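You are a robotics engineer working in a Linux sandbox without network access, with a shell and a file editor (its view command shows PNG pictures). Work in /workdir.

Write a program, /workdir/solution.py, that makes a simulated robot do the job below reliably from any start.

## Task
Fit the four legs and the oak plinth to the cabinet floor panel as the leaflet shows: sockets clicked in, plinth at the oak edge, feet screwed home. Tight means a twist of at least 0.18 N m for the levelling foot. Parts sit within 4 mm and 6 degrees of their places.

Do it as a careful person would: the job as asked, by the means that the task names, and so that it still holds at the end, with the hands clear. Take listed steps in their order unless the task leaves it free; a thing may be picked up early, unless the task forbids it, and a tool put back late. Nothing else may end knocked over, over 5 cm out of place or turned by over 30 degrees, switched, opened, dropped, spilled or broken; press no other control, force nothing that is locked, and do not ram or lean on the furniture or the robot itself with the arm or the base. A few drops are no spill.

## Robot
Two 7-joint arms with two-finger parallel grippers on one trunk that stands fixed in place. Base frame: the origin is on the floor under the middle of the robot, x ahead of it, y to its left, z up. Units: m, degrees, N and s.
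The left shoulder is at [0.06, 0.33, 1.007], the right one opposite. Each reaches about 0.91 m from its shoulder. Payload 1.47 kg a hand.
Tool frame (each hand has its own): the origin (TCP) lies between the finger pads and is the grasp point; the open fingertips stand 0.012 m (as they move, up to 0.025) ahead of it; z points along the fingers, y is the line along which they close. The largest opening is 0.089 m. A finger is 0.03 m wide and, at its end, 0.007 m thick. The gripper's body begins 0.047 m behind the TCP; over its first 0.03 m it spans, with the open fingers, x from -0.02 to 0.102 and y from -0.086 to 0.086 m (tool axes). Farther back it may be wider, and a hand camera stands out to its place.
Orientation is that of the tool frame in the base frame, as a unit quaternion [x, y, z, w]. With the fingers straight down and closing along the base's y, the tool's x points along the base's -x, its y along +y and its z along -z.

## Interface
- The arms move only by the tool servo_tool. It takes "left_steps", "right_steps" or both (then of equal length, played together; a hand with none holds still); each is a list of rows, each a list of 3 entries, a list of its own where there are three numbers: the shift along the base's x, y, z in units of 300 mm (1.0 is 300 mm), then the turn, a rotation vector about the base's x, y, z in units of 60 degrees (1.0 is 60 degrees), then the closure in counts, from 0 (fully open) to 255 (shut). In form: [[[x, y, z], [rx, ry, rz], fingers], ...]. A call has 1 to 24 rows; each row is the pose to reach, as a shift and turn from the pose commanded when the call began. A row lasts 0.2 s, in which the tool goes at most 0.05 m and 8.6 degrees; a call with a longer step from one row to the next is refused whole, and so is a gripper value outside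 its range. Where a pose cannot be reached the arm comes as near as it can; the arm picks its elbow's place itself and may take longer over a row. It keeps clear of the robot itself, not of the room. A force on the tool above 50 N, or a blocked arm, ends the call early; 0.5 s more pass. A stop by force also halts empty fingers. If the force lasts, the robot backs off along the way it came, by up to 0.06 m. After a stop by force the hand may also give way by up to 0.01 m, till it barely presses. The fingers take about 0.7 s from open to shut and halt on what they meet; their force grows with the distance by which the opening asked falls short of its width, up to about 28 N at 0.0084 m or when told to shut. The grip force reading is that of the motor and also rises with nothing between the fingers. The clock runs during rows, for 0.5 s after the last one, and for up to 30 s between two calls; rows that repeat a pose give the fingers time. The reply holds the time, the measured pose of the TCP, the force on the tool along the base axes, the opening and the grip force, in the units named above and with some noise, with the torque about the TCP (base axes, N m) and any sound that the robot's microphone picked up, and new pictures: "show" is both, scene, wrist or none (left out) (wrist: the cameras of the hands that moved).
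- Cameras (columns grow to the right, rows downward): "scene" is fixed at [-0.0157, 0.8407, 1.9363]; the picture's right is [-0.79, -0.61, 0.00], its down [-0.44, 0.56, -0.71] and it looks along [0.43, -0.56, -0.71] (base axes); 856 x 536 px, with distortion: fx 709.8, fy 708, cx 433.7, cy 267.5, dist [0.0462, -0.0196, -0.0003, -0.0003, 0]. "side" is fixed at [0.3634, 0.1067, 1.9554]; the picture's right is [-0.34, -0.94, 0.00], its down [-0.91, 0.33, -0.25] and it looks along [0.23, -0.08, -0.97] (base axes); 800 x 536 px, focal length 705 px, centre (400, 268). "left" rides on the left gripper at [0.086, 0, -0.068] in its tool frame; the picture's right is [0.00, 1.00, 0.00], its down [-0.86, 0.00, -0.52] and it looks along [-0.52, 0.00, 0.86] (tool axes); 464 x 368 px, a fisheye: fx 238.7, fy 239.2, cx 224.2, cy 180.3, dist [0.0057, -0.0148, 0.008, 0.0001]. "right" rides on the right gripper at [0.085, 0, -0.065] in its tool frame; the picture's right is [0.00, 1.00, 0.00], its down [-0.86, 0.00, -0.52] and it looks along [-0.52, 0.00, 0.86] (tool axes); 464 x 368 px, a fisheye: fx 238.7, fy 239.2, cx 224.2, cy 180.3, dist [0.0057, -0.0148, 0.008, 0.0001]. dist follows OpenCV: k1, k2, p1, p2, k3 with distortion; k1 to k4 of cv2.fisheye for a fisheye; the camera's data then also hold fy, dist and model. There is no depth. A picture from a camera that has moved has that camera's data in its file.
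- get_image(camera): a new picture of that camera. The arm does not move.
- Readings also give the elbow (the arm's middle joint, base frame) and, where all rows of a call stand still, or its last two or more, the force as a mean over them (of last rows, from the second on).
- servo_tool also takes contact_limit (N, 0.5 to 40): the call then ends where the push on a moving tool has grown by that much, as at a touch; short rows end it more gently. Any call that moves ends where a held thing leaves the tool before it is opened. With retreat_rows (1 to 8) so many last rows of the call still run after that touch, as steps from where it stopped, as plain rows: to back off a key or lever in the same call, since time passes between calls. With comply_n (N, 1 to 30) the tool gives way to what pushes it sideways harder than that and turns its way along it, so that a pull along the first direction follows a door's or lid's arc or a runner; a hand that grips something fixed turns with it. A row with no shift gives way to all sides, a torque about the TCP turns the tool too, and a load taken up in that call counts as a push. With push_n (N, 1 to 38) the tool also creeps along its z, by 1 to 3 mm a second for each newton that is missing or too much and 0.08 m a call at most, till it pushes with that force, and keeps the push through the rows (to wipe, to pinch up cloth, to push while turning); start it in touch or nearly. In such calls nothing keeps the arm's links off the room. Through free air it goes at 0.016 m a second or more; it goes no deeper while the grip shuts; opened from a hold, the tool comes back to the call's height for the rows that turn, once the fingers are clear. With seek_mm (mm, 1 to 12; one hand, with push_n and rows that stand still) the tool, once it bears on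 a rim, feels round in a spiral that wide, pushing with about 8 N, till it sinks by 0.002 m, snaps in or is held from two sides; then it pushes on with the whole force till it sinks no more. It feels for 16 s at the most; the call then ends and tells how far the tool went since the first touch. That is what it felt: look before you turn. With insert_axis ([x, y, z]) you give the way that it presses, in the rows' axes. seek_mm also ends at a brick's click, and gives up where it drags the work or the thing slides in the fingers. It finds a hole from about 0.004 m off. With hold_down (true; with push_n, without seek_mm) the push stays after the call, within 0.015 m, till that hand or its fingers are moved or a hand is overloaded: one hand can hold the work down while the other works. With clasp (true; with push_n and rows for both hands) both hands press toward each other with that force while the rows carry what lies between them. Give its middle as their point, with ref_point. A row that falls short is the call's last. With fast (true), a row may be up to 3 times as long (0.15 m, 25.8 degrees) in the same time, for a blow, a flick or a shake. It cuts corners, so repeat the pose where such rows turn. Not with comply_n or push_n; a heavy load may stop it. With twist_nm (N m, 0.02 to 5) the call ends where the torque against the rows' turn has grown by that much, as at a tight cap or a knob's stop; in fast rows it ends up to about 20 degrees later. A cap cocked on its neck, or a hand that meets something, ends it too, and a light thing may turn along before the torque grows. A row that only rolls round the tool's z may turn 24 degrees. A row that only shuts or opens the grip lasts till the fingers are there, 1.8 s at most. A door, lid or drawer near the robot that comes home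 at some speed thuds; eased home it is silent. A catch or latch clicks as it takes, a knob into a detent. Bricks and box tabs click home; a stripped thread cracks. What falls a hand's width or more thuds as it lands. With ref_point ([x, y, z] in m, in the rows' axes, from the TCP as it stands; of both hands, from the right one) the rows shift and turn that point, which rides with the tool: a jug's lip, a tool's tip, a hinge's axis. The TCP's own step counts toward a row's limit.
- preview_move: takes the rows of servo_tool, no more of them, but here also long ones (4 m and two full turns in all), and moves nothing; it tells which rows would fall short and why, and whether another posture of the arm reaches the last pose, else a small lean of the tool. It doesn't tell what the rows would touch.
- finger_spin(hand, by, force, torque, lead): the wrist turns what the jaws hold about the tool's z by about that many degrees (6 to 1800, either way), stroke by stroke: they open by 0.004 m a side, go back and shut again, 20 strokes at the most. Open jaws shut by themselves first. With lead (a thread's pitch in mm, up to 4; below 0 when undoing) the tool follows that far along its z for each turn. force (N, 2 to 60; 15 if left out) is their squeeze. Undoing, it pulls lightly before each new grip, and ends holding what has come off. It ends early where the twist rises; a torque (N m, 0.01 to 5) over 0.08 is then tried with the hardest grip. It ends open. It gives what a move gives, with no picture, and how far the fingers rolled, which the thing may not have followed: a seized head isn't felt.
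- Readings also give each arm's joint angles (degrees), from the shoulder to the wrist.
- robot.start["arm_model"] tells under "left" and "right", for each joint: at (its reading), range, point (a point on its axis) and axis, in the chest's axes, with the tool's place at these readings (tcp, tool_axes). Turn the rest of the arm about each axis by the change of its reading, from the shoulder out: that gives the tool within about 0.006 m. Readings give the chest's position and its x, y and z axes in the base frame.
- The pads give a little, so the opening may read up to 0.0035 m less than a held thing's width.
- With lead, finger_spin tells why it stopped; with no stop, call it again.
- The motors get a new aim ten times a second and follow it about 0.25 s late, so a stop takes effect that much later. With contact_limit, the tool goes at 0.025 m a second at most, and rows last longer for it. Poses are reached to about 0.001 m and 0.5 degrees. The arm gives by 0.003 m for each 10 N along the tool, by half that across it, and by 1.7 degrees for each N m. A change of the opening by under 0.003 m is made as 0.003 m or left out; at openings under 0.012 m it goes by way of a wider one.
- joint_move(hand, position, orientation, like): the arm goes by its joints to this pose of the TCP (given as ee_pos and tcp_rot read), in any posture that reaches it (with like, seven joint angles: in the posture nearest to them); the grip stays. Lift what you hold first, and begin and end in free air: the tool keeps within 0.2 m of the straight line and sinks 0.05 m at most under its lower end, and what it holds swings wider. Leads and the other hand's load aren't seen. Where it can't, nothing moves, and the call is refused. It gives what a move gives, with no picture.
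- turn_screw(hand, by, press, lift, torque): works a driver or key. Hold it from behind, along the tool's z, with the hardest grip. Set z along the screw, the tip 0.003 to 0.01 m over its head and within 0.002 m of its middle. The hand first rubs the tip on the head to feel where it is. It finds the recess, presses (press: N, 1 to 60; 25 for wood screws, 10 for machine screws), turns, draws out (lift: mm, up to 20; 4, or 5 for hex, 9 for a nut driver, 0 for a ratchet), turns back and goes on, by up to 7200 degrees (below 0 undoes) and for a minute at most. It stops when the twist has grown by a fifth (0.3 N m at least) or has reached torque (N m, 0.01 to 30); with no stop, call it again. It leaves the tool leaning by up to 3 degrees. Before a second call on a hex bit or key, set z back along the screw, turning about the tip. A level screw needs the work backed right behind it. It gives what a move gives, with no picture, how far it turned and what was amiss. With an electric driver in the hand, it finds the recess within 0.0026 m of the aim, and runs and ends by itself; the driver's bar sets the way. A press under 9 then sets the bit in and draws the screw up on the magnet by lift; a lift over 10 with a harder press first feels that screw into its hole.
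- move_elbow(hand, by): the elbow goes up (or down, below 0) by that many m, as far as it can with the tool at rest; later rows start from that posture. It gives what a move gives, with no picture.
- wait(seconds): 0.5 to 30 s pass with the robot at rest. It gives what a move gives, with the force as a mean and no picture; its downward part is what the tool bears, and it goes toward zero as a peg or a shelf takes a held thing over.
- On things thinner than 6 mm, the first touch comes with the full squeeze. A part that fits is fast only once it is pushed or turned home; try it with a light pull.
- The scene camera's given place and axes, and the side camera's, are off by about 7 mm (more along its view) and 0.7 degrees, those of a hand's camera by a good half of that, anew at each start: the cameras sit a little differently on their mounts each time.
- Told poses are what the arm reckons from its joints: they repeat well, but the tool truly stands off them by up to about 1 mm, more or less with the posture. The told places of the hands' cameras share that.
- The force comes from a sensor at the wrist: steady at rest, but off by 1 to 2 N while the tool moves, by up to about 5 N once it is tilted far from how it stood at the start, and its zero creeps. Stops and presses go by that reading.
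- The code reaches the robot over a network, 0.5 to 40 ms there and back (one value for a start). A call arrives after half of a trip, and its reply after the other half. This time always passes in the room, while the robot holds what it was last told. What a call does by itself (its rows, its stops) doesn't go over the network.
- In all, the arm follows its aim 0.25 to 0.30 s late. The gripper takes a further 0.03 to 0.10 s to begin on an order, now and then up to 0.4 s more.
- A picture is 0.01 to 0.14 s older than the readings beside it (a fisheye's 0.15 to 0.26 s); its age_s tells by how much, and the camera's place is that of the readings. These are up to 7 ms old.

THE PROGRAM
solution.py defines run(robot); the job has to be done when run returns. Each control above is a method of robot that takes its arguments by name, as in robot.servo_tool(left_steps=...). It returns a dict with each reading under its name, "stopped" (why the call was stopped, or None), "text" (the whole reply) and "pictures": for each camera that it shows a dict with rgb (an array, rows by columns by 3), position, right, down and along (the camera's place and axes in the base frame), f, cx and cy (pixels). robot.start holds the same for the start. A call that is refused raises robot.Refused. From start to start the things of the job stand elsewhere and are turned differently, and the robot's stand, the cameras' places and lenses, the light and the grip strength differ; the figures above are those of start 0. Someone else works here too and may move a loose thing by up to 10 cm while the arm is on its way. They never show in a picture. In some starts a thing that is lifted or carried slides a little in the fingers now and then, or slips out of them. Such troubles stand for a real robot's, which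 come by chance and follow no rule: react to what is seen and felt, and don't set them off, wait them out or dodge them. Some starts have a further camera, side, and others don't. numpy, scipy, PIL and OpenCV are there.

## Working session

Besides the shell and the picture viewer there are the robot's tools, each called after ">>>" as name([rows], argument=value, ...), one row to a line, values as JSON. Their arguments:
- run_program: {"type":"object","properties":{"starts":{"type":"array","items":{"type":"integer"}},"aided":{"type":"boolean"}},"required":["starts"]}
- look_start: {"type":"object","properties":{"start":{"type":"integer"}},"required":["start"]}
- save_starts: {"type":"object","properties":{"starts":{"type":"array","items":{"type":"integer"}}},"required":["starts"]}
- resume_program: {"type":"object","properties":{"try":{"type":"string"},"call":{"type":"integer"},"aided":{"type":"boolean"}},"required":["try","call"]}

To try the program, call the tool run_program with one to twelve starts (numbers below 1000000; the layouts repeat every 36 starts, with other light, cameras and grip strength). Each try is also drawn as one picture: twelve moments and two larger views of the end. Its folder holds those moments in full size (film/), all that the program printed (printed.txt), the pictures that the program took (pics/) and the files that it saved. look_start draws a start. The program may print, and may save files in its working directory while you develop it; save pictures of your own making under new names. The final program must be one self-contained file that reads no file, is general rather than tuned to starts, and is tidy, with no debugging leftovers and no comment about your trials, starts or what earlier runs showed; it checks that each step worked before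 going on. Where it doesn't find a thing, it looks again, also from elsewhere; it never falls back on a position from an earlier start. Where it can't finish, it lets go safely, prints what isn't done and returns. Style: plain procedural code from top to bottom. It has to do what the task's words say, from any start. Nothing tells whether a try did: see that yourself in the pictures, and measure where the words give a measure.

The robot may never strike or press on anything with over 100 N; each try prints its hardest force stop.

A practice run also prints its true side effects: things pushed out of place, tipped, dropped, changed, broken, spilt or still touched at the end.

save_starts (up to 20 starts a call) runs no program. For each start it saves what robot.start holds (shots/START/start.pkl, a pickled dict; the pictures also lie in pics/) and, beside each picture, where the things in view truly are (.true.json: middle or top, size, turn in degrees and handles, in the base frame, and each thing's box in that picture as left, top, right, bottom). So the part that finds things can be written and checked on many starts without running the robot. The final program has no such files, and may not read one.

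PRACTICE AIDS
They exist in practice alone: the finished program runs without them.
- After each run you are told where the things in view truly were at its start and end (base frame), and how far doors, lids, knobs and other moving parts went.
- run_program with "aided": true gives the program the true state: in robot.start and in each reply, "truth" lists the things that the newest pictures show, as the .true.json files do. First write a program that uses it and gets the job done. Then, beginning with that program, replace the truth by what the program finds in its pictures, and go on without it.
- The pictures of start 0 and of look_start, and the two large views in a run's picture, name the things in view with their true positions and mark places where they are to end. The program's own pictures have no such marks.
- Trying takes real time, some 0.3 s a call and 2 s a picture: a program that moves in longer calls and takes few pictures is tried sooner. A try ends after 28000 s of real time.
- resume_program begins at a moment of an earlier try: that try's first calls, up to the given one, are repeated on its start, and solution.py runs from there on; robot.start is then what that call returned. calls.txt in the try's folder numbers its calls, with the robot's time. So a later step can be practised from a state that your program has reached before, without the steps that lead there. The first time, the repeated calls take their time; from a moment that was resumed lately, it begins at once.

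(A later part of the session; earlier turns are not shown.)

```bash
cd /workdir && cat dev/p3a_pictures.py dev/p3b_looking.py
```

```text
# ---------------------------------------------------------------- reading pictures

def project(view, points, mount=None):
    """Pixels of points in a hand's picture, with the camera's mount put right."""
    mount = state["mount"][view["hand"]] if mount is None else mount
    told = np.column_stack([view["right"], view["down"], view["along"]])
    local = ((points - view["position"]) @ told - mount[:3]) @ Rotation.from_rotvec(mount[3:]).as_matrix()
    radial = np.hypot(local[..., 0], local[..., 1]) + 1e-12
    angle = np.minimum(np.arctan2(radial, local[..., 2]), 1.5)
    bent = angle * np.polyval([*view["dist"][::-1], 1.0], angle ** 2)
    return local[..., :2] * (bent / radial)[..., None] * [view["f"], view["fy"]] + [view["cx"], view["cy"]]


def sample(image, pixels, beyond=0.0):
    return ndimage.map_coordinates(image, [pixels[..., 1], pixels[..., 0]], order=1, cval=beyond)


def ramp(values, low, high):
    return np.clip((values - low) / (high - low), 0.0, 1.0)


def whitest(views):
    """The colour that white has in these pictures."""
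    colours = np.vstack([view["rgb"][:int(view["cy"] + 0.5 * view["fy"])].reshape(-1, 3) for view in views])
    white = np.median(colours[colours[:, 2] >= np.percentile(colours[:, 2], 96)], axis=0) + 1.0
    return white / white.mean()


def tones(view):
    """Maps of a picture: how black, pale or green each pixel is, and a signal for each kind of edge."""
    if "tones" not in view:
        balanced = view["rgb"] / state["white"][view["hand"]]
        red, green, blue = np.moveaxis(ndimage.gaussian_filter(balanced, (0.6, 0.6, 0)), 2, 0)
        total = red + green + blue + 40.0
        warm, leafy = (red - blue) / total, ramp((green - red) / total, 0.025, 0.05)
        wood = np.percentile(total[warm >= min(0.08, warm.max())], 70)
        colourful = np.maximum(warm, 1.6 * (green - red) / total)
        view["tones"] = {
            "black": ramp(total / wood, 0.75, 0.50) * ramp(warm, 0.11, 0.06) * (1 - leafy),
            "pale": ramp(total / wood, 0.30, 0.50) * ramp(warm, 0.07, 0.03) * (1 - leafy),
            "green": leafy,
            "thin": ramp(total / ndimage.grey_closing(total, 9), 0.9, 0.6),
            "white edge": 3.0 * blue / wood,
            "hole edge": -3.0 * blue / wood,
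            "black edge": -3.0 * (np.sqrt(np.maximum(1.5 * green - 0.5 * blue, 0) / wood + 0.02) + colourful),
            "grey edge": -4.0 * colourful,
            "oak edge": 3.0 * red / wood,
        }
    return view["tones"]


def circle(radius, height, middle=(0.0, 0.0), count=40):
    angles = np.arange(count + 1) * 2 * np.pi / count
    return np.column_stack([middle[0] + radius * np.cos(angles), middle[1] + radius * np.sin(angles), 0 * angles + height])


def box_corners(low, high):
    return np.array([(x, y, z) for x in (low[0], high[0]) for y in (low[1], high[1]) for z in (low[2], high[2])])


def lumps(item):
    """A thing as clouds of points whose hulls make it up."""
    if item["kind"] in SHAPES:
        clouds = [np.vstack([circle(r, a), circle(r, b)]) for r, a, b in SHAPES[item["kind"]]]
    elif item["kind"] == "plinth":
        thick, long, high = BOARD_HALF
        clouds = [box_corners((-thick, y, 0), (thick, y + long / 6, 2 * high)) for y in np.arange(-6, 6) * long / 6]
        for y in (HOLES[0, 1], HOLES[1, 1]):
            rims = np.stack([circle(r, z, (RING_AHEAD, y), 20) for r in RING_RADII for z in RING_HEIGHTS], axis=1)
            clouds += [rims[k:k + 2].reshape(-1, 3) for k in range(20)]
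            clouds.append(box_corners((thick, y - 0.017, RING_HEIGHTS[0] - 0.012), (0.023, y + 0.017, RING_HEIGHTS[1] + 0.012)))
    else:
        clouds = [box_corners((x, y, -PANEL_THICK), (x + PANEL_HALF[0], y + PANEL_HALF[1], 0))
                  for x in (-PANEL_HALF[0], 0) for y in (-PANEL_HALF[1], 0)]
    return [to_world(item, cloud) for cloud in clouds]


def paint(view, clouds):
    """A mask of the clouds' hulls, three times as fine as the picture."""
    mask = np.zeros(3 * np.array(view["rgb"].shape[:2]), np.uint8)
    for cloud in clouds:
        hull = cv2.convexHull(np.round(16 * (3 * project(view, cloud) + 1)).astype(np.int32))
        cv2.fillConvexPoly(mask, hull, 1, shift=4)
    return mask


def cover(view, things):
    """The mask of what the things, the hand itself and its load hide in a picture."""
    if "own" not in view:
        position, axes = view["tool"]
        fingers = [box_corners(b[0::2], b[1::2]) @ axes.T + position for b in hand_boxes(view["opening"])[:10]]
        own = cv2.dilate(paint(view, fingers + (lumps(view["load"]) if view["load"] else [])), np.ones((31, 31), np.uint8))
        rows, columns = np.indices(own.shape) / 3
        own[(rows > view["cy"] + 0.55 * view["fy"]) | (np.hypot(columns - view["cx"], rows - view["cy"]) > 1.02 * view["f"])] = 1
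        view["own"] = own
    return view["own"] | paint(view, [cloud for item in things for cloud in lumps(item)])


def is_free(mask, pixels):
    return sample(mask, 3 * pixels + 1, beyond=1) == 0


def outlines(item, eye):
    """The lines that may bound a thing, in its own frame: pairs of an edge kind and points that run counter-clockwise."""
    eye, kind = to_local(item, eye), item["kind"]
    if kind in SHAPES:
        lines = []
        for r, a, b in SHAPES[kind][kind != "tube":]:
            lines += [circle(r, a), circle(r, b)]
            spread = np.degrees(np.arccos(min(r / np.hypot(*eye[:2]), 1.0)))
            for side in (1, -1):
                foot = r * turn_about(UP, heading(eye) + side * spread)[:, 0]
                lines.append(np.linspace(foot + UP * a, foot + UP * b, int((b - a) / 0.004) + 2)[::side])
        return [("grey edge" if kind == "tube" else "black edge", line) for line in lines]
    if kind == "plinth":
        thick, long, high = BOARD_HALF
        lines = [("oak edge", np.linspace([s * thick, -s * long, 2 * high], [s * thick, s * long, 2 * high], 80)[3:-3])
                 for s in (1, -1) if s * eye[0] < thick]
        return lines + [("black edge", circle(r, z, (RING_AHEAD, y))[::way]) for y in HOLES[:2, 1]
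                        for z in RING_HEIGHTS for r, way in zip(RING_RADII, (-1, 1))]
    (x, y), front = PANEL_HALF, OAK_EDGE - PANEL_HALF[0]
    corners = np.array([[front, y, 0], [front, -y, 0], [x, -y, 0], [x, y, 0], [front, y, 0]])
    lines = [("white edge", np.linspace(a, b, 40)[1:-1]) for k, (a, b) in enumerate(zip(corners, corners[1:]))
             if k == 0 or np.cross(b - a, eye - a)[2] > 0]
    for leg, hole in enumerate(HOLES):
        if ("socket", leg) in state["fitted"]:
            socket = thing("socket", hole + UP * SEAT["socket"])
            lines += [(edge, line + socket["place"]) for edge, line in outlines(socket, eye)]
        else:
            lines.append(("hole edge", circle(HOLE_RADIUS, 0.0, hole, 16)))
    return lines


def drop(signal, across):
    profile = sample(signal, across, np.nan)
    return np.nan_to_num(profile[:, :-4] - profile[:, 4:])


def find_edges(view, item, others, reach):
    """Look for a thing's edges within some pixels of where they should be.

    Returns the outline's points in the thing's frame, their normals in the picture, the pixels at which an edge
    was found, and whether one was."""
    mask = cover(view, others + ([] if item["kind"] == "panel" else [item]))
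    steps = np.arange(-reach - 1.0, reach + 1.1, 0.5)
    found = []
    for edge, line in outlines(item, view["position"]):
        pixels = project(view, to_world(item, line))
        normals = unit(np.gradient(pixels, axis=0))[:, ::-1] * [-1, 1]
        probes = (0.8, 2.0, 4.0) if edge in ("black edge", "grey edge", "oak edge") else (-3.0, 0.0, 4.0)
        seen = np.all([is_free(mask, pixels + probe * normals) for probe in probes], axis=0)
        line, pixels, normals = line[seen], pixels[seen], normals[seen]
        across = pixels[:, None] + steps[:, None] * normals[:, None]
        fall = drop(tones(view)[edge], across)
        if edge == "grey edge":
            fall += 0.4 * np.abs(drop(tones(view)["white edge"], across))
        best = np.argmax((fall * (1 - 0.5 * np.abs(steps[2:-2]) / reach))[:, 1:-1], axis=1) + 1
        before, peak, after = (fall[np.arange(len(best)), best + k] for k in (-1, 0, 1))
        offset = steps[2:-2][best] + 0.25 * (after - before) / np.maximum(2 * peak - before - after, np.abs(after - before) + 1e-9)
        found.append((line, normals, pixels + offset[:, None] * normals, peak > 0.07))
    return [np.concatenate(column) for column in zip(*found)]


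def displaced(item, change):
    """The thing, shifted by x, y, z and turned about the upright."""
    return dict(item, place=item["place"] + change[:3], axes=turn_about(UP, change[3]) @ item["axes"])


def misfit(view, item, edges, mount=None):
    points, normals, pixels, found = edges
    return ((project(view, to_world(item, points), mount) - pixels) * normals).sum(1)[found]


def refine(item, views, others, reaches=(6.0, 3.0, 2.0), height=False):
    """Fit a thing to its edges in the pictures; returns it, with the number of points that fit and their share."""
    free = np.array([1.0, 1.0, height, 0.0 if item["kind"] in SHAPES else 400.0]) * 0.001
    for reach in reaches:
        seats = fitted_parts(panel=item) if item["kind"] == "panel" else []
        edges = [find_edges(view, item, others + seats, reach) for view in views]

        def residuals(change):
            moved = displaced(item, change[:4] * free)
            return np.concatenate([misfit(v, moved, e) - change[4] for v, e in zip(views, edges)] + [change * [0.1, 0.1, 0.1, 0.1, 3.0]])

        fit = least_squares(residuals, np.zeros(5), loss="cauchy", f_scale=reach / 4)
        item = displaced(item, fit.x[:4] * free)
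    good = int((np.abs(fit.fun[:-5]) < 1.3).sum())
    return item, good, good / max(sum(len(e[0]) for e in edges), 1)


def fit_mounts(views):
    """Work out how the hands' cameras really sit, along with the panel's place, from several views of the panel."""
    for reach in (10.0, 6.0, 3.0, 2.0):
        panel = state["panel"]
        edges = [find_edges(view, panel, state["loose"] + fitted_parts(), reach) for view in views]
        before = np.concatenate([state["mount"][hand] for hand in HANDS])

        def residuals(values):
            mounts, moved = dict(zip(HANDS, values[:12].reshape(2, 6))), displaced(panel, values[12:16] * [1, 1, 1, 400])
            return np.concatenate([misfit(v, moved, e, mounts[v["hand"]]) - values[16] for v, e in zip(views, edges)] + [values[:12] * 100])

        fit = least_squares(residuals, np.r_[before, np.zeros(5)], loss="cauchy", f_scale=reach / 4, x_scale=0.001)
        state["mount"] = dict(zip(HANDS, fit.x[:12].reshape(2, 6)))
        state["panel"] = displaced(panel, fit.x[12:16] * [1, 1, 1, 400])
    state["table"] = state["panel"]["place"][2] - PANEL_THICK
    return np.mean(np.abs(fit.fun) < 1.0)


def table_grid(step):
    """Points that span the part of the table within the arms' reach."""
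    ahead = shoulder("left")[0]
    return np.stack(np.meshgrid(np.arange(0.36, 1.02, step) + ahead, np.arange(-0.68, 0.68, step), [0.0], indexing="ij"), -1)[:, :, 0]


def seen_as(views, tone, points, things=()):
    """For each picture: a tone at the points, and whether they are in plain view."""
    for view in views:
        pixels = project(view, points)
        yield sample(tones(view)[tone], pixels), is_free(cover(view, things), pixels)


def search_panel(views, heights):
    """Where the panel's white face fits the pictures best, as seen from above."""
    step, best = 0.006, (-np.inf, None)
    grid = table_grid(step)
    patch = np.stack(np.meshgrid(*[np.arange(-36, 37) * step] * 2, [0.0], indexing="ij"), -1)[:, :, 0]
    for height in heights:
        pale, seen = np.array(list(zip(*seen_as(views, "pale", grid + UP * height))))
        picture = (((2 * pale - 1) * seen).sum(0) / np.maximum(seen.sum(0), 1)).astype(np.float32)
        for turn in range(-45, 46, 3):
            local = patch @ turn_about(UP, turn)
            gap = outside(np.abs(local[..., :2] - [OAK_EDGE / 2, 0]) - PANEL_HALF + [OAK_EDGE / 2, 0])
            inside, around = (gap < 0) * (1.0 + 2 * (gap > -0.03)), (gap > 0) & (gap < 0.02)
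            score = cv2.filter2D(picture, -1, inside / inside.sum() - 0.5 * around / around.sum(), borderType=cv2.BORDER_CONSTANT)
            if score.max() > best[0]:
                best = (score.max(), thing("panel", grid.reshape(-1, 3)[score.argmax()] + UP * height, turn_about(UP, turn)))
    return best[1]


def search(views, tone, height, inside, around, things, least=0.45):
    """Places on the table, best first, where a pattern shows: the tone at the points inside and not at those around.

    The points are given along the line of sight, across it, and up from the height."""
    places = table_grid(0.004).reshape(-1, 3) + UP * height
    places = places[np.max([value * free for value, free in seen_as(views, tone, places[:, None] + inside[::9], things)], axis=(0, 2)) > 0.6]
    total, weight = np.zeros((2, len(places)))
    for view in views:
        away = unit((places - view["position"]) * [1, 1, 0])
        points = places[:, None] + np.vstack([inside, around]) @ np.stack([away, np.cross(UP, away), 0 * away + UP], axis=1)
        value, free = next(seen_as([view], tone, points, things))
        groups = [(value[:, k] * free[:, k]).sum(1) / np.maximum(free[:, k].sum(1), 1) for k in (np.s_[:len(inside)], np.s_[len(inside):])]
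        trust = np.minimum(free[:, :len(inside)].mean(1), free[:, len(inside):].mean(1)) ** 2 * (0.4 / np.linalg.norm(places - view["position"], axis=1)) ** 4
        total += trust * (groups[0] - groups[1])
        weight += trust
    score, peaks = total / (weight + 0.04), []
    while len(score) and score.max() > least and len(peaks) < 16:
        peaks.append(places[score.argmax()])
        if state.get("verbose"): print("   peak", tone, peaks[-1], score.max(), weight[score.argmax()])  # DEV
        score[np.linalg.norm(places - peaks[-1], axis=1) < 0.03] = 0.0
    return peaks


def search_round(views, kind, things):
    (wide, low, high), (top, _, height) = max(SHAPES[kind]), SHAPES[kind][-1]
    levels = np.linspace(low + 0.004, min(high, height), 6)
    inside = np.vstack([[0, 0, height], circle(0.75 * top, height, count=12), [[0, s * 0.6 * wide, z] for z in levels for s in (-1, 0, 1)]])
    around = [[0, s * (wide + 0.006), z] for z in levels[::1 if kind == "tube" else 5] for s in (-1, 1)]
    around = np.vstack([around, circle(wide + 0.007, height, count=16)[[0, 1, 2, 14, 15]], circle(wide + 0.007, SHAPES[kind][kind == "socket"][1], count=16)[6:11]])
    base = state["table"] + (TRAY_HEIGHT + SEAT["socket"] if kind == "socket" else 0.0)
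    parts = []
    for place in search(views, "pale" if kind == "tube" else "black", base, inside, around, things):
        green, free = np.array(list(zip(*seen_as(views, "green", circle(0.034, state["table"] + TRAY_HEIGHT, place)))))
        if kind == "tube" or (kind == "socket") == ((green * free).sum() > 0.3 * free.sum()):
            parts.append(thing(kind, place))
    return parts


def search_plinth(views, things):
    """The plinth is known by its two rings, the right way apart, with dark brackets on the board's side."""
    level = np.mean(RING_HEIGHTS)
    band = circle(np.mean(RING_RADII), level, count=16)
    around = np.vstack([circle(0.006, level, count=8), circle(0.027, level, count=8)])
    plinths = []
    for a, b in permutations(search(views, "thin", state["table"] + STAND_HEIGHT, band, around, things, 0.2), 2):
        if abs(np.linalg.norm(a - b) - 2 * HOLES[0, 1]) < 0.012:
            axes = turn_about(UP, heading(a - b) - 90)
            plinth = thing("plinth", (a + b) / 2 - RING_AHEAD * axes[:, 0], axes)
            brackets = to_world(plinth, [[x, y + d, RING_HEIGHTS[1]] for x in (0.012, 0.016) for y in HOLES[:2, 1] for d in (-0.006, 0, 0.006)])
            plinths.append((sum((value * free).sum() for value, free in seen_as(views, "black", brackets)), plinth))
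    return [plinth for _, plinth in sorted(plinths, key=lambda pair: -pair[0])[:3]]


# ---------------------------------------------------------------- looking

def load_of(hand):
    """The part in a hand, where it is now."""
    part = state["held"][hand]
    if part:
        position, axes = pose(hand)
        return thing(part["kind"], position + axes @ part["in hand"]["place"], axes @ part["in hand"]["axes"])
    return None


def take_picture(hand):
    state["last"] = state["robot"].wait(seconds=0.5)
    reply = state["robot"].get_image(camera=hand)
    view = dict(reply["pictures"][hand], hand=hand, tool=pose(hand), opening=reading(hand, "grip_width"), load=load_of(hand))
    keep(view, reply)  # DEV
    return view


def look_for_panel(view):
    panel, good, share = refine(state["panel"], [view], state["loose"], (12.0, 6.0, 3.0, 2.0))
    report("panel", panel, good, share)  # DEV
    if good < 50 or share < 0.8:
        raise Trouble("the panel is not seen where it was")
    state["panel"] = panel


def look_for_part(hand, part):
    """Make sure that a loose part is still under the hand, and note just where."""
    others = [p for p in state["loose"] if p is not part] + fitted_parts()
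    found, good, share = refine(part, [take_picture(hand)], others)
    report("part", found, good, share)  # DEV
    if good < 20 or share < 0.62 or np.linalg.norm(found["place"] - part["place"]) > 0.006:
        raise Trouble(f"the {part['kind']} is not seen where it was")
    part.update(found)


def look_over_table(lookouts):
    """Pictures from both hands. A lookout is how far ahead and aside of the shoulder, how far swung and how far tilted."""
    views = []
    for hand in HANDS:
        park(OTHER[hand])
        for ahead, aside, swing, tilt in lookouts:
            place = shoulder(hand) + [ahead, aside * SIDE[hand], 0.0]
            cross(hand, stance_at(place, 0.5 * bearing(hand, place) + swing * SIDE[hand], tilt), 0.088)
            views.append(take_picture(hand))
    return views


def look_round_panel():
    """Pictures of the panel from several sides, with both hands."""
    views, middle = [], state["panel"]["place"]
    for hand in HANDS[::-1]:
        park(OTHER[hand])
        for swing, tilt, distance in ((-55, 46, 0.33), (0, 14, 0.30), (55, 46, 0.33)):
            stance = stance_at(middle, bearing(hand, middle) + swing * SIDE[hand], tilt)
            sight = np.array([0.086, 0.0, -0.068]) + distance * np.array([-0.52, 0.0, 0.86])
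            cross(hand, within_reach(hand, shifted(stance, -axes_of(stance) @ sight)))
            views.append(take_picture(hand))
    return views


def set_up_cameras(views):
    """Find the table's height and put the cameras' colours and mounts right, with the panel as the gauge."""
    state["white"] = {hand: whitest([v for v in views if v["hand"] == hand]) for hand in HANDS}
    state["mount"] = {hand: np.zeros(6) for hand in HANDS}
    panel = search_panel(views, shoulder("left")[2] - np.arange(0.19, 0.34, 0.02))
    state["panel"], good, share = refine(panel, views, [], (10.0, 6.0, 4.0, 3.0), height=True)
    report("first", state["panel"], good, share)  # DEV
    if good < 100:
        return False
    views += look_round_panel()
    return fit_mounts(views) > 0.85


def find_panel(views):
    guesses = (state["panel"], search_panel(views, [state["panel"]["place"][2]]))
    panel, good, share = max((refine(g, views, [], (10.0, 6.0, 3.0, 2.0)) for g in guesses), key=lambda fit: fit[1])
    report("panel", panel, good, share)  # DEV
    if good > 100 and share > 0.7:
        state["panel"] = panel
    return state["panel"] is panel


def find_parts(views):
    """Note the loose parts that the pictures show; returns whether they are all there."""
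    loose = []
    for kind in ("plinth", "socket", "foot", "tube"):
        missing, known = WANTED[kind] - count(kind), fitted_parts() + loose
        if not missing:
            continue
        hidden = known + [state["panel"]]
        guesses = search_plinth(views, hidden) if kind == "plinth" else search_round(views, kind, hidden)
        rivals = [] if kind == "plinth" else guesses[:missing]
        fits = [refine(guess, views, known + [g for g in rivals if g is not guess]) for guess in guesses]
        for part, good, share in sorted(fits, key=lambda fit: -fit[2]):
            report("loose", part, good, share)  # DEV
            apart = all(np.linalg.norm((p["place"] - part["place"])[:2]) > 0.028 for p in loose)
            if good >= 40 and share > (0.42 if kind == "plinth" else 0.75) and apart and sum(p["kind"] == kind for p in loose) < missing:
                loose.append(part)
    state["loose"] = loose
    return len(loose) + len(fitted_parts()) == sum(WANTED.values())


def note_fixtures():
    """The sockets' tray and the plinth's stand lie under those parts as they are first seen."""
    sockets = np.array([p["place"] for p in state["loose"] if p["kind"] == "socket"])
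    if len(sockets) == WANTED["socket"]:
        tray = thing("tray", [*sockets.mean(0)[:2], state["table"]])
        state["fixtures"].setdefault("tray", dict(tray, half=[*(np.ptp(sockets[:, :2], axis=0) / 2 + 0.037), TRAY_HEIGHT]))
    for plinth in [p for p in state["loose"] if p["kind"] == "plinth"]:
        state["fixtures"].setdefault("stand", dict(plinth, kind="stand", half=[0.022, 0.125, 0.020]))


def survey():
    """Find the panel and the loose parts; what doesn't show is looked for from elsewhere."""
    views = []
    for lookouts in (((0.53, 0.06, 0, 33), (0.53, -0.20, 0, 22)), ((0.55, 0.17, -35, 30), (0.58, -0.08, 40, 33)),
                     ((0.52, -0.04, 0, 8), (0.60, -0.26, -25, 40))):
        views += look_over_table(lookouts)
        state["cameras set"] = state["cameras set"] or set_up_cameras(views)
        panel_seen = state["cameras set"] and find_panel(views)
        if panel_seen and find_parts(views):
            break
    if not panel_seen:
        raise Trouble("the panel is not to be seen")
    note_fixtures()
```

```bash
cd /workdir && cat dev/p4_steps.py
```

```text
# ---------------------------------------------------------------- what stands where

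def count(kind):
    return sum(k == kind for k, _ in state["fitted"])


def panel_turn():
    return heading(state["panel"]["axes"][:, 0])


def seat_of(kind, leg, panel=None):
    """A part as it sits on the panel."""
    panel = panel or state["panel"]
    if kind == "plinth":
        return thing(kind, to_world(panel, [HOLES[0, 0] - RING_AHEAD, 0, 0]), panel["axes"])
    height = FOOT_HOME if kind == "foot" and ("run down", leg) in state["fitted"] else SEAT[kind]
    return thing(kind, to_world(panel, HOLES[leg] + UP * height))


def fitted_parts(but_leg=None, panel=None):
    return [seat_of(kind, leg, panel) for kind, leg in state["fitted"]
            if kind in WANTED and (leg != but_leg or kind == "plinth")]


def obstacles(but_part=None, but_leg=None):
    loose = [p for p in state["loose"] if p is not but_part]
    return [state["panel"], *state["fixtures"].values(), *fitted_parts(but_leg), *loose]


def grip_point(part):
    return part["place"] + UP * GRIP_HEIGHT[part["kind"]]


def foot_top(leg):
    return seat_of("foot", leg)["place"] + UP * SHAPES["foot"][-1][2]


def open_for(kind):
    return GRIP_WIDTH[kind] + 0.020


# ---------------------------------------------------------------- planning

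def best_stance(hand, part, tilt, things):
    """The stance on a part, at this tilt, that is best for room and reach: its score, below 0 for none, and itself."""
    kind, point = part["kind"], grip_point(part)
    offsets = sorted(range(-110, 111, 10), key=abs)
    if kind == "plinth":
        offsets = [wrap(heading(part["axes"][:, 0]) - 90 * SIDE[OTHER[hand]] - bearing(hand, point))]
    best = (-1.0, None)
    for offset in offsets:
        stance = stance_at(point, bearing(hand, point) + offset, tilt)
        spare = min(spare_reach(hand, stance), spare_reach(hand, raised(stance, RISE[kind])))
        if abs(offset) > 135 or spare < 0.004 or wrist_bend(hand, aloft(hand, stance)) < 10:
            continue
        bonus = 0.3 * min(spare, 0.02) + 1e-4 * min(wrist_bend(hand, stance), 15) - 2e-5 * abs(offset) - 1e-4 * tilt
        if 0.03 + bonus > best[0]:
            gap = min(clearance(raised(stance, h), open_for(kind), things) for h in (0.0, 0.03))
            score = min(gap, 0.015) + 0.015 + bonus
            if gap > 0.004 and score > best[0]:
                best = (score, stance)
    return best


def plan_carry(kind):
    """The part to take next, its leg, the hand and the stances at both ends; None where no part can be brought."""
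    parts = [p for p in state["loose"] if p["kind"] == kind]
    legs = [leg for leg in range(WANTED[kind]) if (kind, leg) not in state["fitted"]]
    if not parts:
        raise Trouble(f"no loose {kind} is to be seen")
    plans = {(i, j): (-1.0,) for i in range(len(parts)) for j in range(len(legs))}
    for hand in HANDS:
        for tilt in (0, 15, 25, 32, 39, 46):
            grasps = [best_stance(hand, part, tilt, obstacles(but_part=part)) for part in parts]
            places = [best_stance(hand, seat_of(kind, leg), tilt, obstacles(but_leg=leg)) for leg in legs]
            for i, j in plans:
                score = min(grasps[i][0], places[j][0])
                if score > plans[i, j][0]:
                    plans[i, j] = (score, parts[i], legs[j], hand, grasps[i][1], places[j][1])
    pairings = [list(zip(range(len(parts)), order)) for order in permutations(range(len(legs)), len(parts))]
    pairing = max(pairings, key=lambda pairs: sum(plans[pair][0] for pair in pairs))
    best = max((plans[pair] for pair in pairing), key=lambda plan: plan[0])
    return best[1:] if best[0] > 0 else None


def moved_panel(change, share=1.0):
    return displaced(state["panel"], share * np.asarray(change))


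def plan_slide():
    """The shift and turn that take the panel nearest to the work place without its meeting anything."""
    wanted = np.array([*(WORK_PLACE - state["panel"]["place"][:2]), 0.0, -panel_turn()])
    corners = np.array([(1, 1), (1, -1), (-1, -1), (-1, 1), (1, 1)]) * PANEL_HALF
    rim = np.vstack([np.linspace([*a, -0.004], [*b, -0.004], 30) for a, b in zip(corners, corners[1:])])
    others = state["loose"] + list(state["fixtures"].values())

    def room(change, share):
        return min([distance_to(item, to_world(moved_panel(change, share), rim)).min() for item in others] + [0.012])

    changes = [wanted * [x, y, 0, turn] for x in (1, 0.75, 0.5, 0) for y in (1, 0.66, 0.33, 0) for turn in (1, 0.5, 0)]
    for change in sorted(changes, key=lambda c: np.linalg.norm((wanted - c) * [1, 1, 0, 0.002])):
        if all(room(change, share) > room(change, 0.0) - 0.003 for share in (0.25, 0.5, 0.75, 1.0)):
            return change


def plan_turning(turner, leg, hold):
    """The stance in which a hand can twist a foot, clear of the other hand that holds its tube."""
    point, best = foot_top(leg) + UP * 0.004, (0.0, None)
    for tilt in (15, 22, 30, 38):
        for azimuth in range(-130, 131, 10):
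            sweep = [stance_at(point, azimuth - a, tilt) for a in (0, 20, 40)]
            if min(spare_reach(turner, raised(s, 0.04)) for s in sweep) > 0.008:
                gap = min(min(hands_gap(s, 0.066, hold, 0.03), clearance(s, 0.066, obstacles(but_leg=leg)) + 0.01) for s in sweep)
                best = max(best, (gap + 2e-4 * (38 - tilt), sweep[0]), key=lambda b: b[0])
    if best[1] is None:
        raise Trouble("there is no room to twist a foot")
    return best[1]


# ---------------------------------------------------------------- handling

def take(hand, part, grasp):
    kind = part["kind"]
    turn = heading(part["axes"][:, 0])
    travel(hand, raised(grasp, RISE[kind]), open_for(kind))
    move(hand, raised(grasp, LOOK_FROM[kind]))
    look_for_part(hand, part)
    grasp = stance_at(grip_point(part), grasp[3] + wrap(heading(part["axes"][:, 0]) - turn), grasp[4])
    if feel(hand, grasp):
        raise Trouble(f"the hand met something on its way down to the {kind}")
    settle(hand, grasp)
    look_for_part(hand, part)
    if abs(set_fingers(hand, 0.0) - GRIP_WIDTH[kind]) > 0.004:
        raise Trouble(f"the fingers did not close on the {kind}")
    position, axes = pose(hand)
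    part["in hand"] = thing(kind, (grasp[:3] - UP * GRIP_HEIGHT[kind] - position) @ axes, axes.T @ part["axes"])
    part["taken at"] = grasp
    state["held"][hand] = part
    state["loose"] = [p for p in state["loose"] if p is not part]
    move(hand, raised(grasp, RISE[kind]), step=0.02)


def let_go(hand, kind):
    state["held"][hand] = None
    set_fingers(hand, open_for(kind))
    move(hand, within_reach(hand, raised(here(hand), RISE[kind])), step=0.025)


def put_back(hand):
    """Stand the held part where it was taken from."""
    kind, place = state["held"][hand]["kind"], state["held"][hand]["taken at"]
    travel(hand, raised(place, RISE[kind]))
    move(hand, raised(place, 0.035))
    feel(hand, raised(place, -0.008), 4.0)
    press(hand, 8.0, 5)
    press(hand, 1.0, 4)
    let_go(hand, kind)


def bring(hand, kind, leg, place):
    """Carry the held part over its seat, as the panel is seen now; returns the stance in which it would sit."""
    behind = -0.003 * place[4] * turn_about(UP, place[3])[:, 0]
    travel(hand, aloft(hand, shifted(place, behind)))
    turn = panel_turn()
    look_for_panel(take_picture(hand))
    place = stance_at(grip_point(seat_of(kind, leg)), place[3] + panel_turn() - turn, place[4])
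    over = raised(place, LEAD_IN[kind] + 0.020)
    move(hand, aloft(hand, place), raised(place, RISE[kind]), over, step=0.03)
    settle(hand, over)
    return place


def is_fast(hand):
    """Try the held part with a light pull."""
    start, slack = here(hand), reading(hand, "wrist_force")[2]
    feel(hand, raised(start, 0.004), 3.0)
    pull = slack - reading(hand, "wrist_force")[2]
    feel(hand, start, 10.0)
    return pull > 3.0


def insert(hand, kind, place):
    state["snapped"] = False
    entered = place[2] + min(0.6 * LEAD_IN[kind], 0.015)
    for limit in (4.0, 6.0):
        if here(hand)[2] > entered:
            feel(hand, raised(place, -0.003), limit)
    if here(hand)[2] > entered:
        press(hand, 9.0, 4, seek_mm=6)
    if here(hand)[2] > entered + 0.002:
        raise Trouble(f"the {kind} did not go in")
    for force in (30.0, 38.0) if kind == "socket" else (10.0,):
        if not state["snapped"]:
            press(hand, force, 7 if kind == "socket" else 4)
    press(hand, 1.0, 4)
    log("inserted", kind, "off", here(hand) - place, state["snapped"])  # DEV
    if kind == "socket" and not (state["snapped"] or is_fast(hand)):
        raise Trouble("the socket did not click in")
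    if kind != "socket" and here(hand)[2] < place[2] - 0.004:
        raise Trouble(f"the {kind} has missed its seat")


def slide_panel():
    """Slide the panel towards the work place by its two front legs, one in each hand; returns whether it went."""
    kind, change = "tube" if count("tube") == 4 else "socket", plan_slide()
    if np.linalg.norm(change * [1, 1, 0, 0.003]) < 0.012 or not {(kind, 0), (kind, 1)} <= set(state["fitted"]):
        return False

    def stances(share):
        panel = moved_panel(change, share)
        height = 0.064 if kind == "tube" else GRIP_HEIGHT[kind] + SEAT[kind]
        return {hand: stance_at(to_world(panel, HOLES[leg] + UP * height), heading(panel["axes"][:, 0]) - 35 * SIDE[hand], 22)
                for leg, hand in enumerate(HANDS)}

    for hand in HANDS:
        move(hand, aloft(hand, here(hand)))
    for hand in sorted(HANDS, key=lambda h: np.linalg.norm(here(h)[:3] - state["panel"]["place"])):
        goal = stances(0.0)[hand]
        cross(hand, raised(goal, RISE[kind]), open_for(kind))
        if feel(hand, goal):
            raise Trouble(f"the {hand} hand met something on its way down to the leg")
    if any(abs(set_fingers(hand, 0.0) - GRIP_WIDTH[kind]) > 0.004 for hand in HANDS):
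        raise Trouble("the fingers did not close on the leg")
    steps = [stances(0.5 - 0.5 * np.cos(np.pi * k / 14)) for k in range(1, 15)]
    play({hand: rows_for(hand, [s[hand] for s in steps]) for hand in HANDS})
    state["panel"] = moved_panel(change)
    for hand in HANDS:
        set_fingers(hand, open_for(kind))
    for hand in HANDS:
        move(hand, aloft(hand, here(hand)), step=0.03)
    park("left")
    look_for_panel(take_picture("right"))
    return True


# ---------------------------------------------------------------- the steps

def fit_part(kind):
    if kind == "plinth":
        slide_panel()
    plan = plan_carry(kind) or (slide_panel() and plan_carry(kind))
    if not plan:
        raise Trouble(f"no {kind} can be brought to its place")
    part, leg, hand, grasp, place = plan
    log("PLAN", kind, leg, hand, grasp, place)  # DEV
    take(hand, part, grasp)
    insert(hand, kind, bring(hand, kind, leg, place))
    state["fitted"].append((kind, leg))
    let_go(hand, kind)


def run_down(leg):
    """Spin a foot down its thread with one hand, bearing on it so that the tube stays."""
    hand = HANDS[leg % 2]
    ahead = bearing(hand, foot_top(leg))
    travel(hand, aloft(hand, stance_at(foot_top(leg), ahead + 60.0)), 0.067)
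    look_for_panel(take_picture(hand))
    start = stance_at(foot_top(leg), ahead + 120.0)
    move(hand, raised(start, 0.04))
    if feel(hand, start):
        raise Trouble("the hand met something on its way down to the foot")
    settle(hand, start)
    turns = [[0, 0, -k * 23.5 / 60] for k in range(11)]
    rows = [[[0, 0, 0], turn, 255] for turn in turns[:1] + turns] + [[[0, 0, 0], turn, closure(0.067)] for turn in turns[::-1]]
    for _ in range(5):
        play({hand: rows}, push_n=12.0)
    move(hand, within_reach(hand, raised(here(hand), 0.05)), step=0.025)
    view = take_picture(hand)
    look_for_panel(view)
    foot, good, share = refine(thing("foot", to_world(state["panel"], HOLES[leg] + UP * FOOT_HOME)), [view], [], height=True)
    report("spun", foot, good, share)  # DEV
    if good < 20 or to_local(state["panel"], foot["place"])[2] > FOOT_HOME + 0.003:
        raise Trouble("the foot has not gone down its thread")
    state["fitted"].append(("run down", leg))


def twist(turner, start):
    """Turn a foot in small steps, stroke by stroke, till it bears enough of a twist; returns whether it does."""
    for _ in range(12):
        slack = reading(turner, "ft_torque")[2]
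        if abs(set_fingers(turner, 0.0) - GRIP_WIDTH["foot"]) > 0.004:
            raise Trouble("the fingers did not close on the foot")
        most = 0.0
        for _ in range(7):
            if most < ENOUGH_TWIST:
                play({turner: [[[0, 0, 0], [0, 0, -6 / 60], 255]] * 2})
                most = max(most, reading(turner, "ft_torque")[2] - slack)
        log("TWIST", most)  # DEV
        set_fingers(turner, 0.066)
        if most >= ENOUGH_TWIST:
            return True
        move(turner, start)
    return False


def grip_tube(holder, hold):
    """The fingers just fit between the plinth's ring and the foot's skirt; the opening tells if they are on either."""
    for _ in range(3):
        settle(holder, hold)
        width = set_fingers(holder, 0.0)
        if abs(width - GRIP_WIDTH["tube"]) < 0.003:
            return
        set_fingers(holder, 0.046)
        hold = raised(hold, 0.002 if width > 0.038 else -0.002)
    raise Trouble("the fingers did not close on the tube")


def tighten(leg):
    """Hold a tube from the side with one hand and screw its foot home with the other."""
    holder, turner = HANDS[leg % 2], HANDS[1 - leg % 2]
    point = to_world(state["panel"], HOLES[leg] + UP * 0.0685)
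    hold = stance_at(point, panel_turn() - SIDE[holder] * (120 if leg < 2 else 95), 88)
    along = axes_of(hold)[:, 2]
    hold = shifted(hold, -0.012 * along)
    start, back = plan_turning(turner, leg, hold), shifted(hold, -0.05 * along)
    if here(holder)[4] < 60:
        travel(holder, stance_at(back[:3] + UP * 0.12, back[3], 30), 0.044)
    move(holder, raised(back, 0.10))
    lift_elbow(holder)
    move(holder, raised(back, 0.03))
    if feel(holder, back) or feel(holder, hold):
        raise Trouble("the hand met something on its way to the tube")
    grip_tube(holder, hold)
    cross(turner, raised(start, 0.04), 0.066)
    if feel(turner, start):
        raise Trouble("the hand met something on its way down to the foot")
    settle(turner, start)
    if not twist(turner, start):
        raise Trouble("the foot does not get tight")
    state["fitted"].append(("tight", leg))
    move(turner, raised(here(turner), 0.04), step=0.02)
    park(turner)
    set_fingers(holder, 0.044)
    move(holder, back, raised(back, 0.10), step=0.02)
    if leg >= 2:
        move(holder, stance_at(back[:3] + UP * 0.12, back[3], 30))


def next_step():
    for kind, wanted in WANTED.items():
        if count(kind) < wanted:
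            return fit_part(kind)
    if count("run down") < 4:
        return run_down([leg for leg in (1, 3, 2, 0) if ("run down", leg) not in state["fitted"]][0])
    return tighten([leg for leg in (0, 2, 1, 3) if ("tight", leg) not in state["fitted"]][0])


def back_off():
    """Get both hands out of the work, empty."""
    for hand in HANDS:
        if not state["held"][hand] and state["fingers"][hand] == 255:
            set_fingers(hand, reading(hand, "grip_width") + 0.014)
    for hand in sorted(HANDS, key=lambda h: here(h)[4]):
        stance = here(hand)
        if stance[4] > 60:
            park(OTHER[hand])
            back = shifted(stance, -0.05 * axes_of(stance)[:, 2])
            move(hand, back, raised(back, 0.10), stance_at(back[:3] + UP * 0.12, back[3], 30), step=0.02)
        move(hand, aloft(hand, here(hand)), step=0.025)
    for hand in HANDS:
        if state["held"][hand]:
            put_back(hand)
        park(hand)


def run(robot):
    state.update({"robot": robot, "last": robot.start, "hand points": {}, "fingers": dict.fromkeys(HANDS, 0),
                  "held": dict.fromkeys(HANDS), "fitted": [], "loose": [], "fixtures": {}, "snapped": False,
                  "cameras set": False})
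    state["table"] = shoulder("left")[2] - TRAVEL_HEIGHT - 0.03
    troubles, lost = 0, True
    if not resumed():  # DEV
      for hand in sorted(HANDS, key=lambda h: -SIDE[h] * reading(h, "ee_pos")[1]):
        unfold(hand)
    else:  # DEV
        lost = False  # DEV
    while count("tight") < 4 and troubles < 3:
        try:
            if lost:
                back_off()
                survey()
            checkpoint(len(state["fitted"]))  # DEV
            if len(state["fitted"]) >= DEV["stop"]: return  # DEV
            next_step()
            troubles, lost = 0, False
        except (Trouble, robot.Refused) as trouble:
            print(f"{trouble}; looking again")
            log("TROUBLE", trouble)  # DEV
            troubles, lost = troubles + 1, True
        except Exception as error:  # DEV
            import traceback  # DEV
            log(traceback.format_exc())  # DEV
            print("ERROR", repr(error))  # DEV
            return  # DEV
    try:
        back_off()
    except (Trouble, robot.Refused) as trouble:
        print(trouble)
    undone = [f"{wanted - count(step)} x {step}" for step, wanted in {**WANTED, "tight": 4}.items() if count(step) < wanted]
    print("Not done: " + ", ".join(undone) if undone else "All four legs and the plinth are fitted.")
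```

View /workdir/start0/pics/000_side.png

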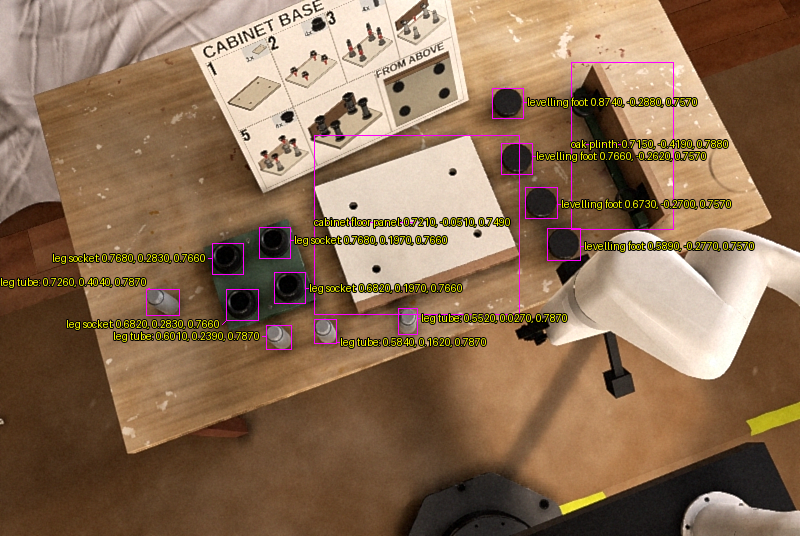

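View /workdir/start0/pics/000_scene.png

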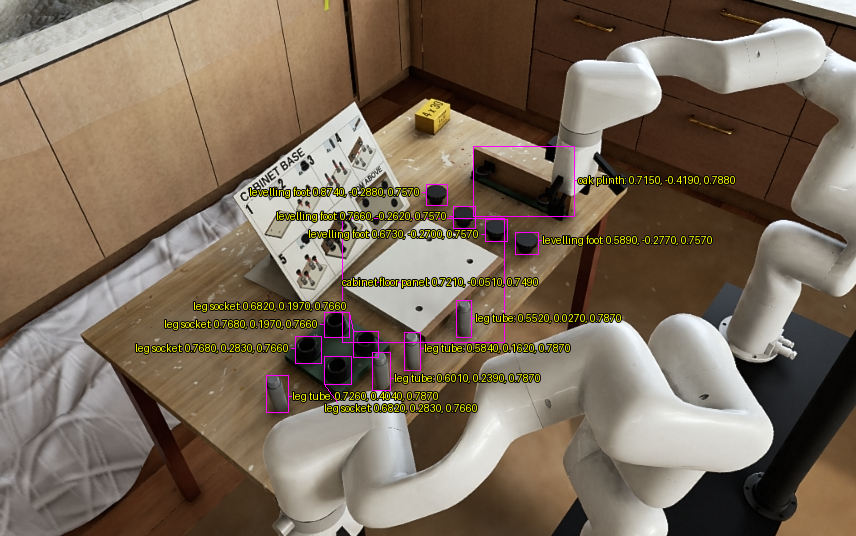

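```bash
cd /workdir && ls; ls tmp; cat tmp/vis.py tmp/sub.py tmp/pv.py dev/x_slip.py; ls runs
```

```text
__pycache__
build.sh
dev
dev_bak_017
pics
runs
shots
solution.py
start0
tmp
a.png
b.png
c.png
c1.py
cal0.pkl
calib.py
cam.py
col.py
kin.py
m.png
m2.py
m_scene0.png
m_scene1.png
m_scene2.png
m_side0.png
m_side1.png
m_side2.png
mont.py
pair.py
pair2.py
planall.py
pv.py
slips.py
sub.py
summ.py
t1.py
t10.py
t2.py
t3.py
t4.py
t5.py
t6.py
t7.py
t8.py
t9.py
tr.py
tri.py
vis.py
import sys,pickle,time,types,json,glob,os
os.chdir('/workdir')
for f in ('p1_geometry','p2_motion','p3a_pictures','p3b_looking','p4_steps'): exec(compile(open('dev/%s.py'%f).read(),f,'exec'))
np.set_printoptions(precision=4,suppress=True,linewidth=200)
ST=pickle.load(open('shots/0/start.pkl','rb'))
NAMES = {"leg socket": "socket", "leg tube": "tube", "levelling foot": "foot"}
HALF = {"socket": 0.020, "tube": 0.0465, "foot": 0.017}
def reset():
    state.clear(); state.update({'robot':types.SimpleNamespace(start=ST),'last':ST,'hand points':{},'fitted':[],'fixtures':{},'loose':[],'white':{},'mount':dict.fromkeys(HANDS,np.zeros(6))})
def loadview(f):
    p=pickle.load(open(f,'rb')); p['file']=f
    p['tool']=(np.array(p['tcp']),Rotation.from_quat(p['quat']).as_matrix()); p['opening']=p['width']
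    if 'load' not in p:
        p['load']=None; part=p['world']['held'][p['hand']]
        if part:
            p['load']=thing(part['kind'],p['tool'][0]-UP*GRIP_HEIGHT[part['kind']],turn_about(UP,heading(p['tool'][1][:,1])+180))
    return p
def true_things(views):
    out=[]
    for v in views:
        for t in v['truth']:
            c=np.array(t['centre'])
            if 'panel' in t['name']: it=thing('panel',c+UP*.009,turn_about(UP,wrap(2*(t['yaw']+90))/2))
            elif t['name'] in NAMES: it=thing(NAMES[t['name']],c-UP*HALF[NAMES[t['name']]])
            elif 'plinth' in t['name']:
                ax=turn_about(UP,t['yaw']+90); it=thing('plinth',c-UP*.04-0.028*ax[:,0],ax)
            else: continue
            if not any(o['kind']==it['kind'] and np.linalg.norm(o['place']-it['place'])<.01 for o in out): out.append(it)
    return out
def err(it,T):
    c=[t for t in T if t['kind']==it['kind']]
    if not c: return np.full(4,999.)
    t=min(c,key=lambda t:np.linalg.norm(t['place']-it['place']))
    return np.r_[1000*(it['place']-t['place']),wrap(heading(it['axes'][:,0])-heading(t['axes'][:,0]))]
def fmt(e): return '['+' '.join('%5.1f'%x for x in e)+']'
def overlay(view,items,others,k=3,reach=3.0,mask=True):
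    im=cv2.resize((255*(view['rgb']/255.)**0.7).astype(np.uint8),None,fx=k,fy=k,interpolation=cv2.INTER_CUBIC)
    for it in items:
        oth=[o for o in others if o is not it and o['kind']!='panel']
        pts,n,px,ok=find_edges(view,it,oth,reach)
        for u,w,o in zip(project(view,to_world(it,pts)),px,ok):
            cv2.circle(im,tuple(np.round((u+.5)*k-.5).astype(int).tolist()),1,(255,0,0) if o else (0,0,255),-1)
            if o: cv2.circle(im,tuple(np.round((w+.5)*k-.5).astype(int).tolist()),1,(0,255,0),-1)
    if mask:
        m=cv2.resize(cover(view,[]),im.shape[1::-1],interpolation=cv2.INTER_NEAREST); im[(m>0)&(cv2.erode(m,np.ones((3,3)))==0)]=(255,255,0)
    return im
def save(f,im): cv2.imwrite('/workdir/tmp/'+f,im[...,::-1])
def startup(d,quiet=False):
    reset(); V=[loadview(f) for f in sorted(glob.glob(d+'/v_*.pkl'))]
    n=max(i for i,v in enumerate(V) if v['tag']=='cal')+1; S=[v for v in V[:n] if v['tag']=='survey']; T=true_things(V[:n]); t0=time.time()
    for v in (S[1:3] if len(S)==4 else []): pass
    for h in HANDS: state['white'][h]=whitest([v for v in S if v['hand']==h])
    p=search_panel(S,1.007-np.arange(0.15,0.36,0.02)); e0=err(p,T); t1=time.time()
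    p,g,sh=refine(p,S,[],(10.,6.,4.,3.),True); e1=err(p,T); state['panel']=p; t2=time.time()
    q=fit_mounts(V[:n])
    for v in V: v.pop('own',None)
    if not quiet: print(d[-12:],fmt(e0),fmt(e1),g,'%.2f'%sh,fmt(err(state['panel'],T)),'%.2f'%q,*[fmt(np.r_[1000*m[:3],np.degrees(m[3:])]) for m in state['mount'].values()],'%.1f %.1f %.1f'%(t1-t0,t2-t1,time.time()-t2))
    return V,n,S,T
log=lambda *a:None
report=lambda *a:None
def adopt(v):
    """take over the world as the program had it at this picture"""
    reset(); w=v['world']
    state.update({k:w[k] for k in ('panel','loose','fitted','table','mount','white')})
def late(d,tag='survey'):
    V=[loadview(f) for f in sorted(glob.glob(d+'/v_*.pkl'))]
    return V
def sub(path, a, b, n=1):
    path='/workdir/dev/'+{'g':'p1_geometry','m':'p2_motion','p':'p3a_pictures','l':'p3b_looking','s':'p4_steps','d':'p0_dev'}.get(path,path)+'.py'
    s=open(path).read()
    assert s.count(a)>=1, (path, a)
    if n==1: assert s.count(a)==1, (path, a, s.count(a))
    open(path,'w').write(s.replace(a,b))
import sys,pickle,cv2,numpy as np
out,cols,k=sys.argv[1],int(sys.argv[2]),float(sys.argv[3]); ims=[]
for f in sys.argv[4:]:
    im=pickle.load(open(f,'rb'))['rgb']; im=cv2.resize((255*(im/255.)**0.8).astype(np.uint8),None,fx=k,fy=k,interpolation=cv2.INTER_CUBIC)
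    cv2.putText(im,'/'.join(f.split('/')[-2:]),(3,14),0,0.45,(255,255,0),1); ims.append(im)
while len(ims)%cols: ims.append(0*ims[0])
cv2.imwrite(out,np.vstack([np.hstack(ims[i:i+cols]) for i in range(0,len(ims),cols)])[...,::-1])


def watch(hand, tag):
    r = state["robot"].get_image(camera=hand)
    p = pose(hand)[0]
    c = [t for t in r["truth"] if "foot" in t["name"]]
    t = min(c, key=lambda t: np.linalg.norm(np.array(t["centre"]) - p)) if c else None
    log("WATCH", tag, "t=%.1f" % state["last"]["time"], "z=%.3f" % p[2], "w", reading(hand, "grip_width"), t and (np.round(1000 * (np.array(t["centre"]) - p), 1), t["tilt"]))
    return c


def run(robot):
    state.update({"robot": robot, "last": robot.start, "hand points": {}})
    resumed()
    hand = "right"
    for k in range(10):
        travel(hand, stance_at([0.68, -0.32, 0.95], 0, 10), open_for("foot"))
        c = [t for t in watch(hand, "look") if t["tilt"] < 3 and 0.55 < t["centre"][0] < 0.79 and t["centre"][1] < -0.22]
        if not c:
            return
        c.sort(key=lambda t: -t["centre"][0])
        g = stance_at(np.array(c[k % len(c)]["centre"]) + UP * (0.021 - DEPTH), 0, 0)
        move(hand, raised(g, 0.06), raised(g, 0.02))
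        feel(hand, g)
        set_fingers(hand, 0.0)
        watch(hand, "GRIP%d" % k)
        top = aloft(hand, g)
        for goal in (raised(g, 0.06), top, shifted(top, [-0.05, 0.05, 0]), top, raised(g, 0.06), raised(g, 0.015)):
            play({hand: rows_for(hand, path(here(hand), [goal], 0.045))})
            watch(hand, "")
            if reading(hand, "grip_width") < 0.04:
                break
        else:
            feel(hand, g)
        set_fingers(hand, open_for("foot"))
        move(hand, aloft(hand, here(hand)))
003_start0
004_start0
005_start0
006_start0
007_start0
008_start0
009_start0
010_start0
011_start0
012_start1
012_start2
012_start3
012_start4
012_start5
012_start6
012_start7
012_start8
013_start1
013_start14
013_start2
013_start3
014_start11
014_start17
014_start5
014_start8
015_start11
015_start17
015_start5
015_start8
016_start103
016_start39
016_start45
016_start54
016_start60
016_start65
016_start70
016_start80
017_start5
017_start54
017_start65
017_start8
018_start100
018_start102
018_start104
018_start105
018_start106
018_start107
018_start108
018_start109
019_start104
020_start104
021_start104
022_start100
022_start104
022_start107
022_start110
022_start111
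022_start112
022_start114
022_start115
022_start117
022_start118
022_start120
022_start54
```

```bash
cd /workdir && cat tmp/slips.py; for d in runs/018_start104 runs/022_start104 runs/022_start115 runs/022_start107 runs/022_start100 runs/022_start110 runs/022_start112 runs/022_start114 runs/022_start54; do echo == $d; grep -E "TROUBLE|TILTED" $d/log.txt | sort | uniq -c | sort -rn | head -12; done
```

```text
import sys,re,glob
for d in sys.argv[1:]:
    L=open(d+'/log.txt').read().split('\n'); out=[]; bias=None
    for l in L:
        if l.startswith('SEEN panel') and 'err' in l and bias is None:
            bias=float(re.findall(r'[-\d.]+',l.split('err')[1])[2])
        if l.startswith('PLAN'): p=l.split(); out.append(p[1][0]+p[3][0].upper())
        if l.startswith('INHAND'):
            v=[float(x) for x in re.findall(r'-?\d+\.?\d*',l)]; out[-1]+=' %.0f'%(v[2]+bias)+('t%d'%v[3] if v[3]>1 else '')
        if l.startswith('inserted'):
            v=[float(x) for x in re.findall(r'-?\d+\.\d*',l)]; out[-1]+='/%.0f'%(1000*v[2])
        if l.startswith('TROUBLE') and out: out[-1]+=' !'+('OUT' if 'slipped' in l else 'moved' if 'not seen' in l else 'x')
    print(d[5:],' | '.join(out))
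== runs/018_start104
     28 TILTED foot [ 0.715 -0.391  0.746] 67
     14 TILTED foot [ 0.547 -0.355  0.74 ] 180
      3 TROUBLE the foot slipped out of the right hand
== runs/022_start104
     24 TILTED plinth [ 0.714 -0.433  0.727] 53
      2 TROUBLE no loose plinth is to be seen
      1 TROUBLE the plinth slipped out of the right hand
== runs/022_start115
     16 TILTED plinth [ 0.7286 -0.4147  0.729 ] 42
      2 TROUBLE no plinth can be brought to its place
      1 TROUBLE the plinth slipped out of the right hand
== runs/022_start107
      3 TROUBLE no loose tube is to be seen
      1 TROUBLE the tube slipped out of the right hand
== runs/022_start100
== runs/022_start110
== runs/022_start112
== runs/022_start114
== runs/022_start54
```

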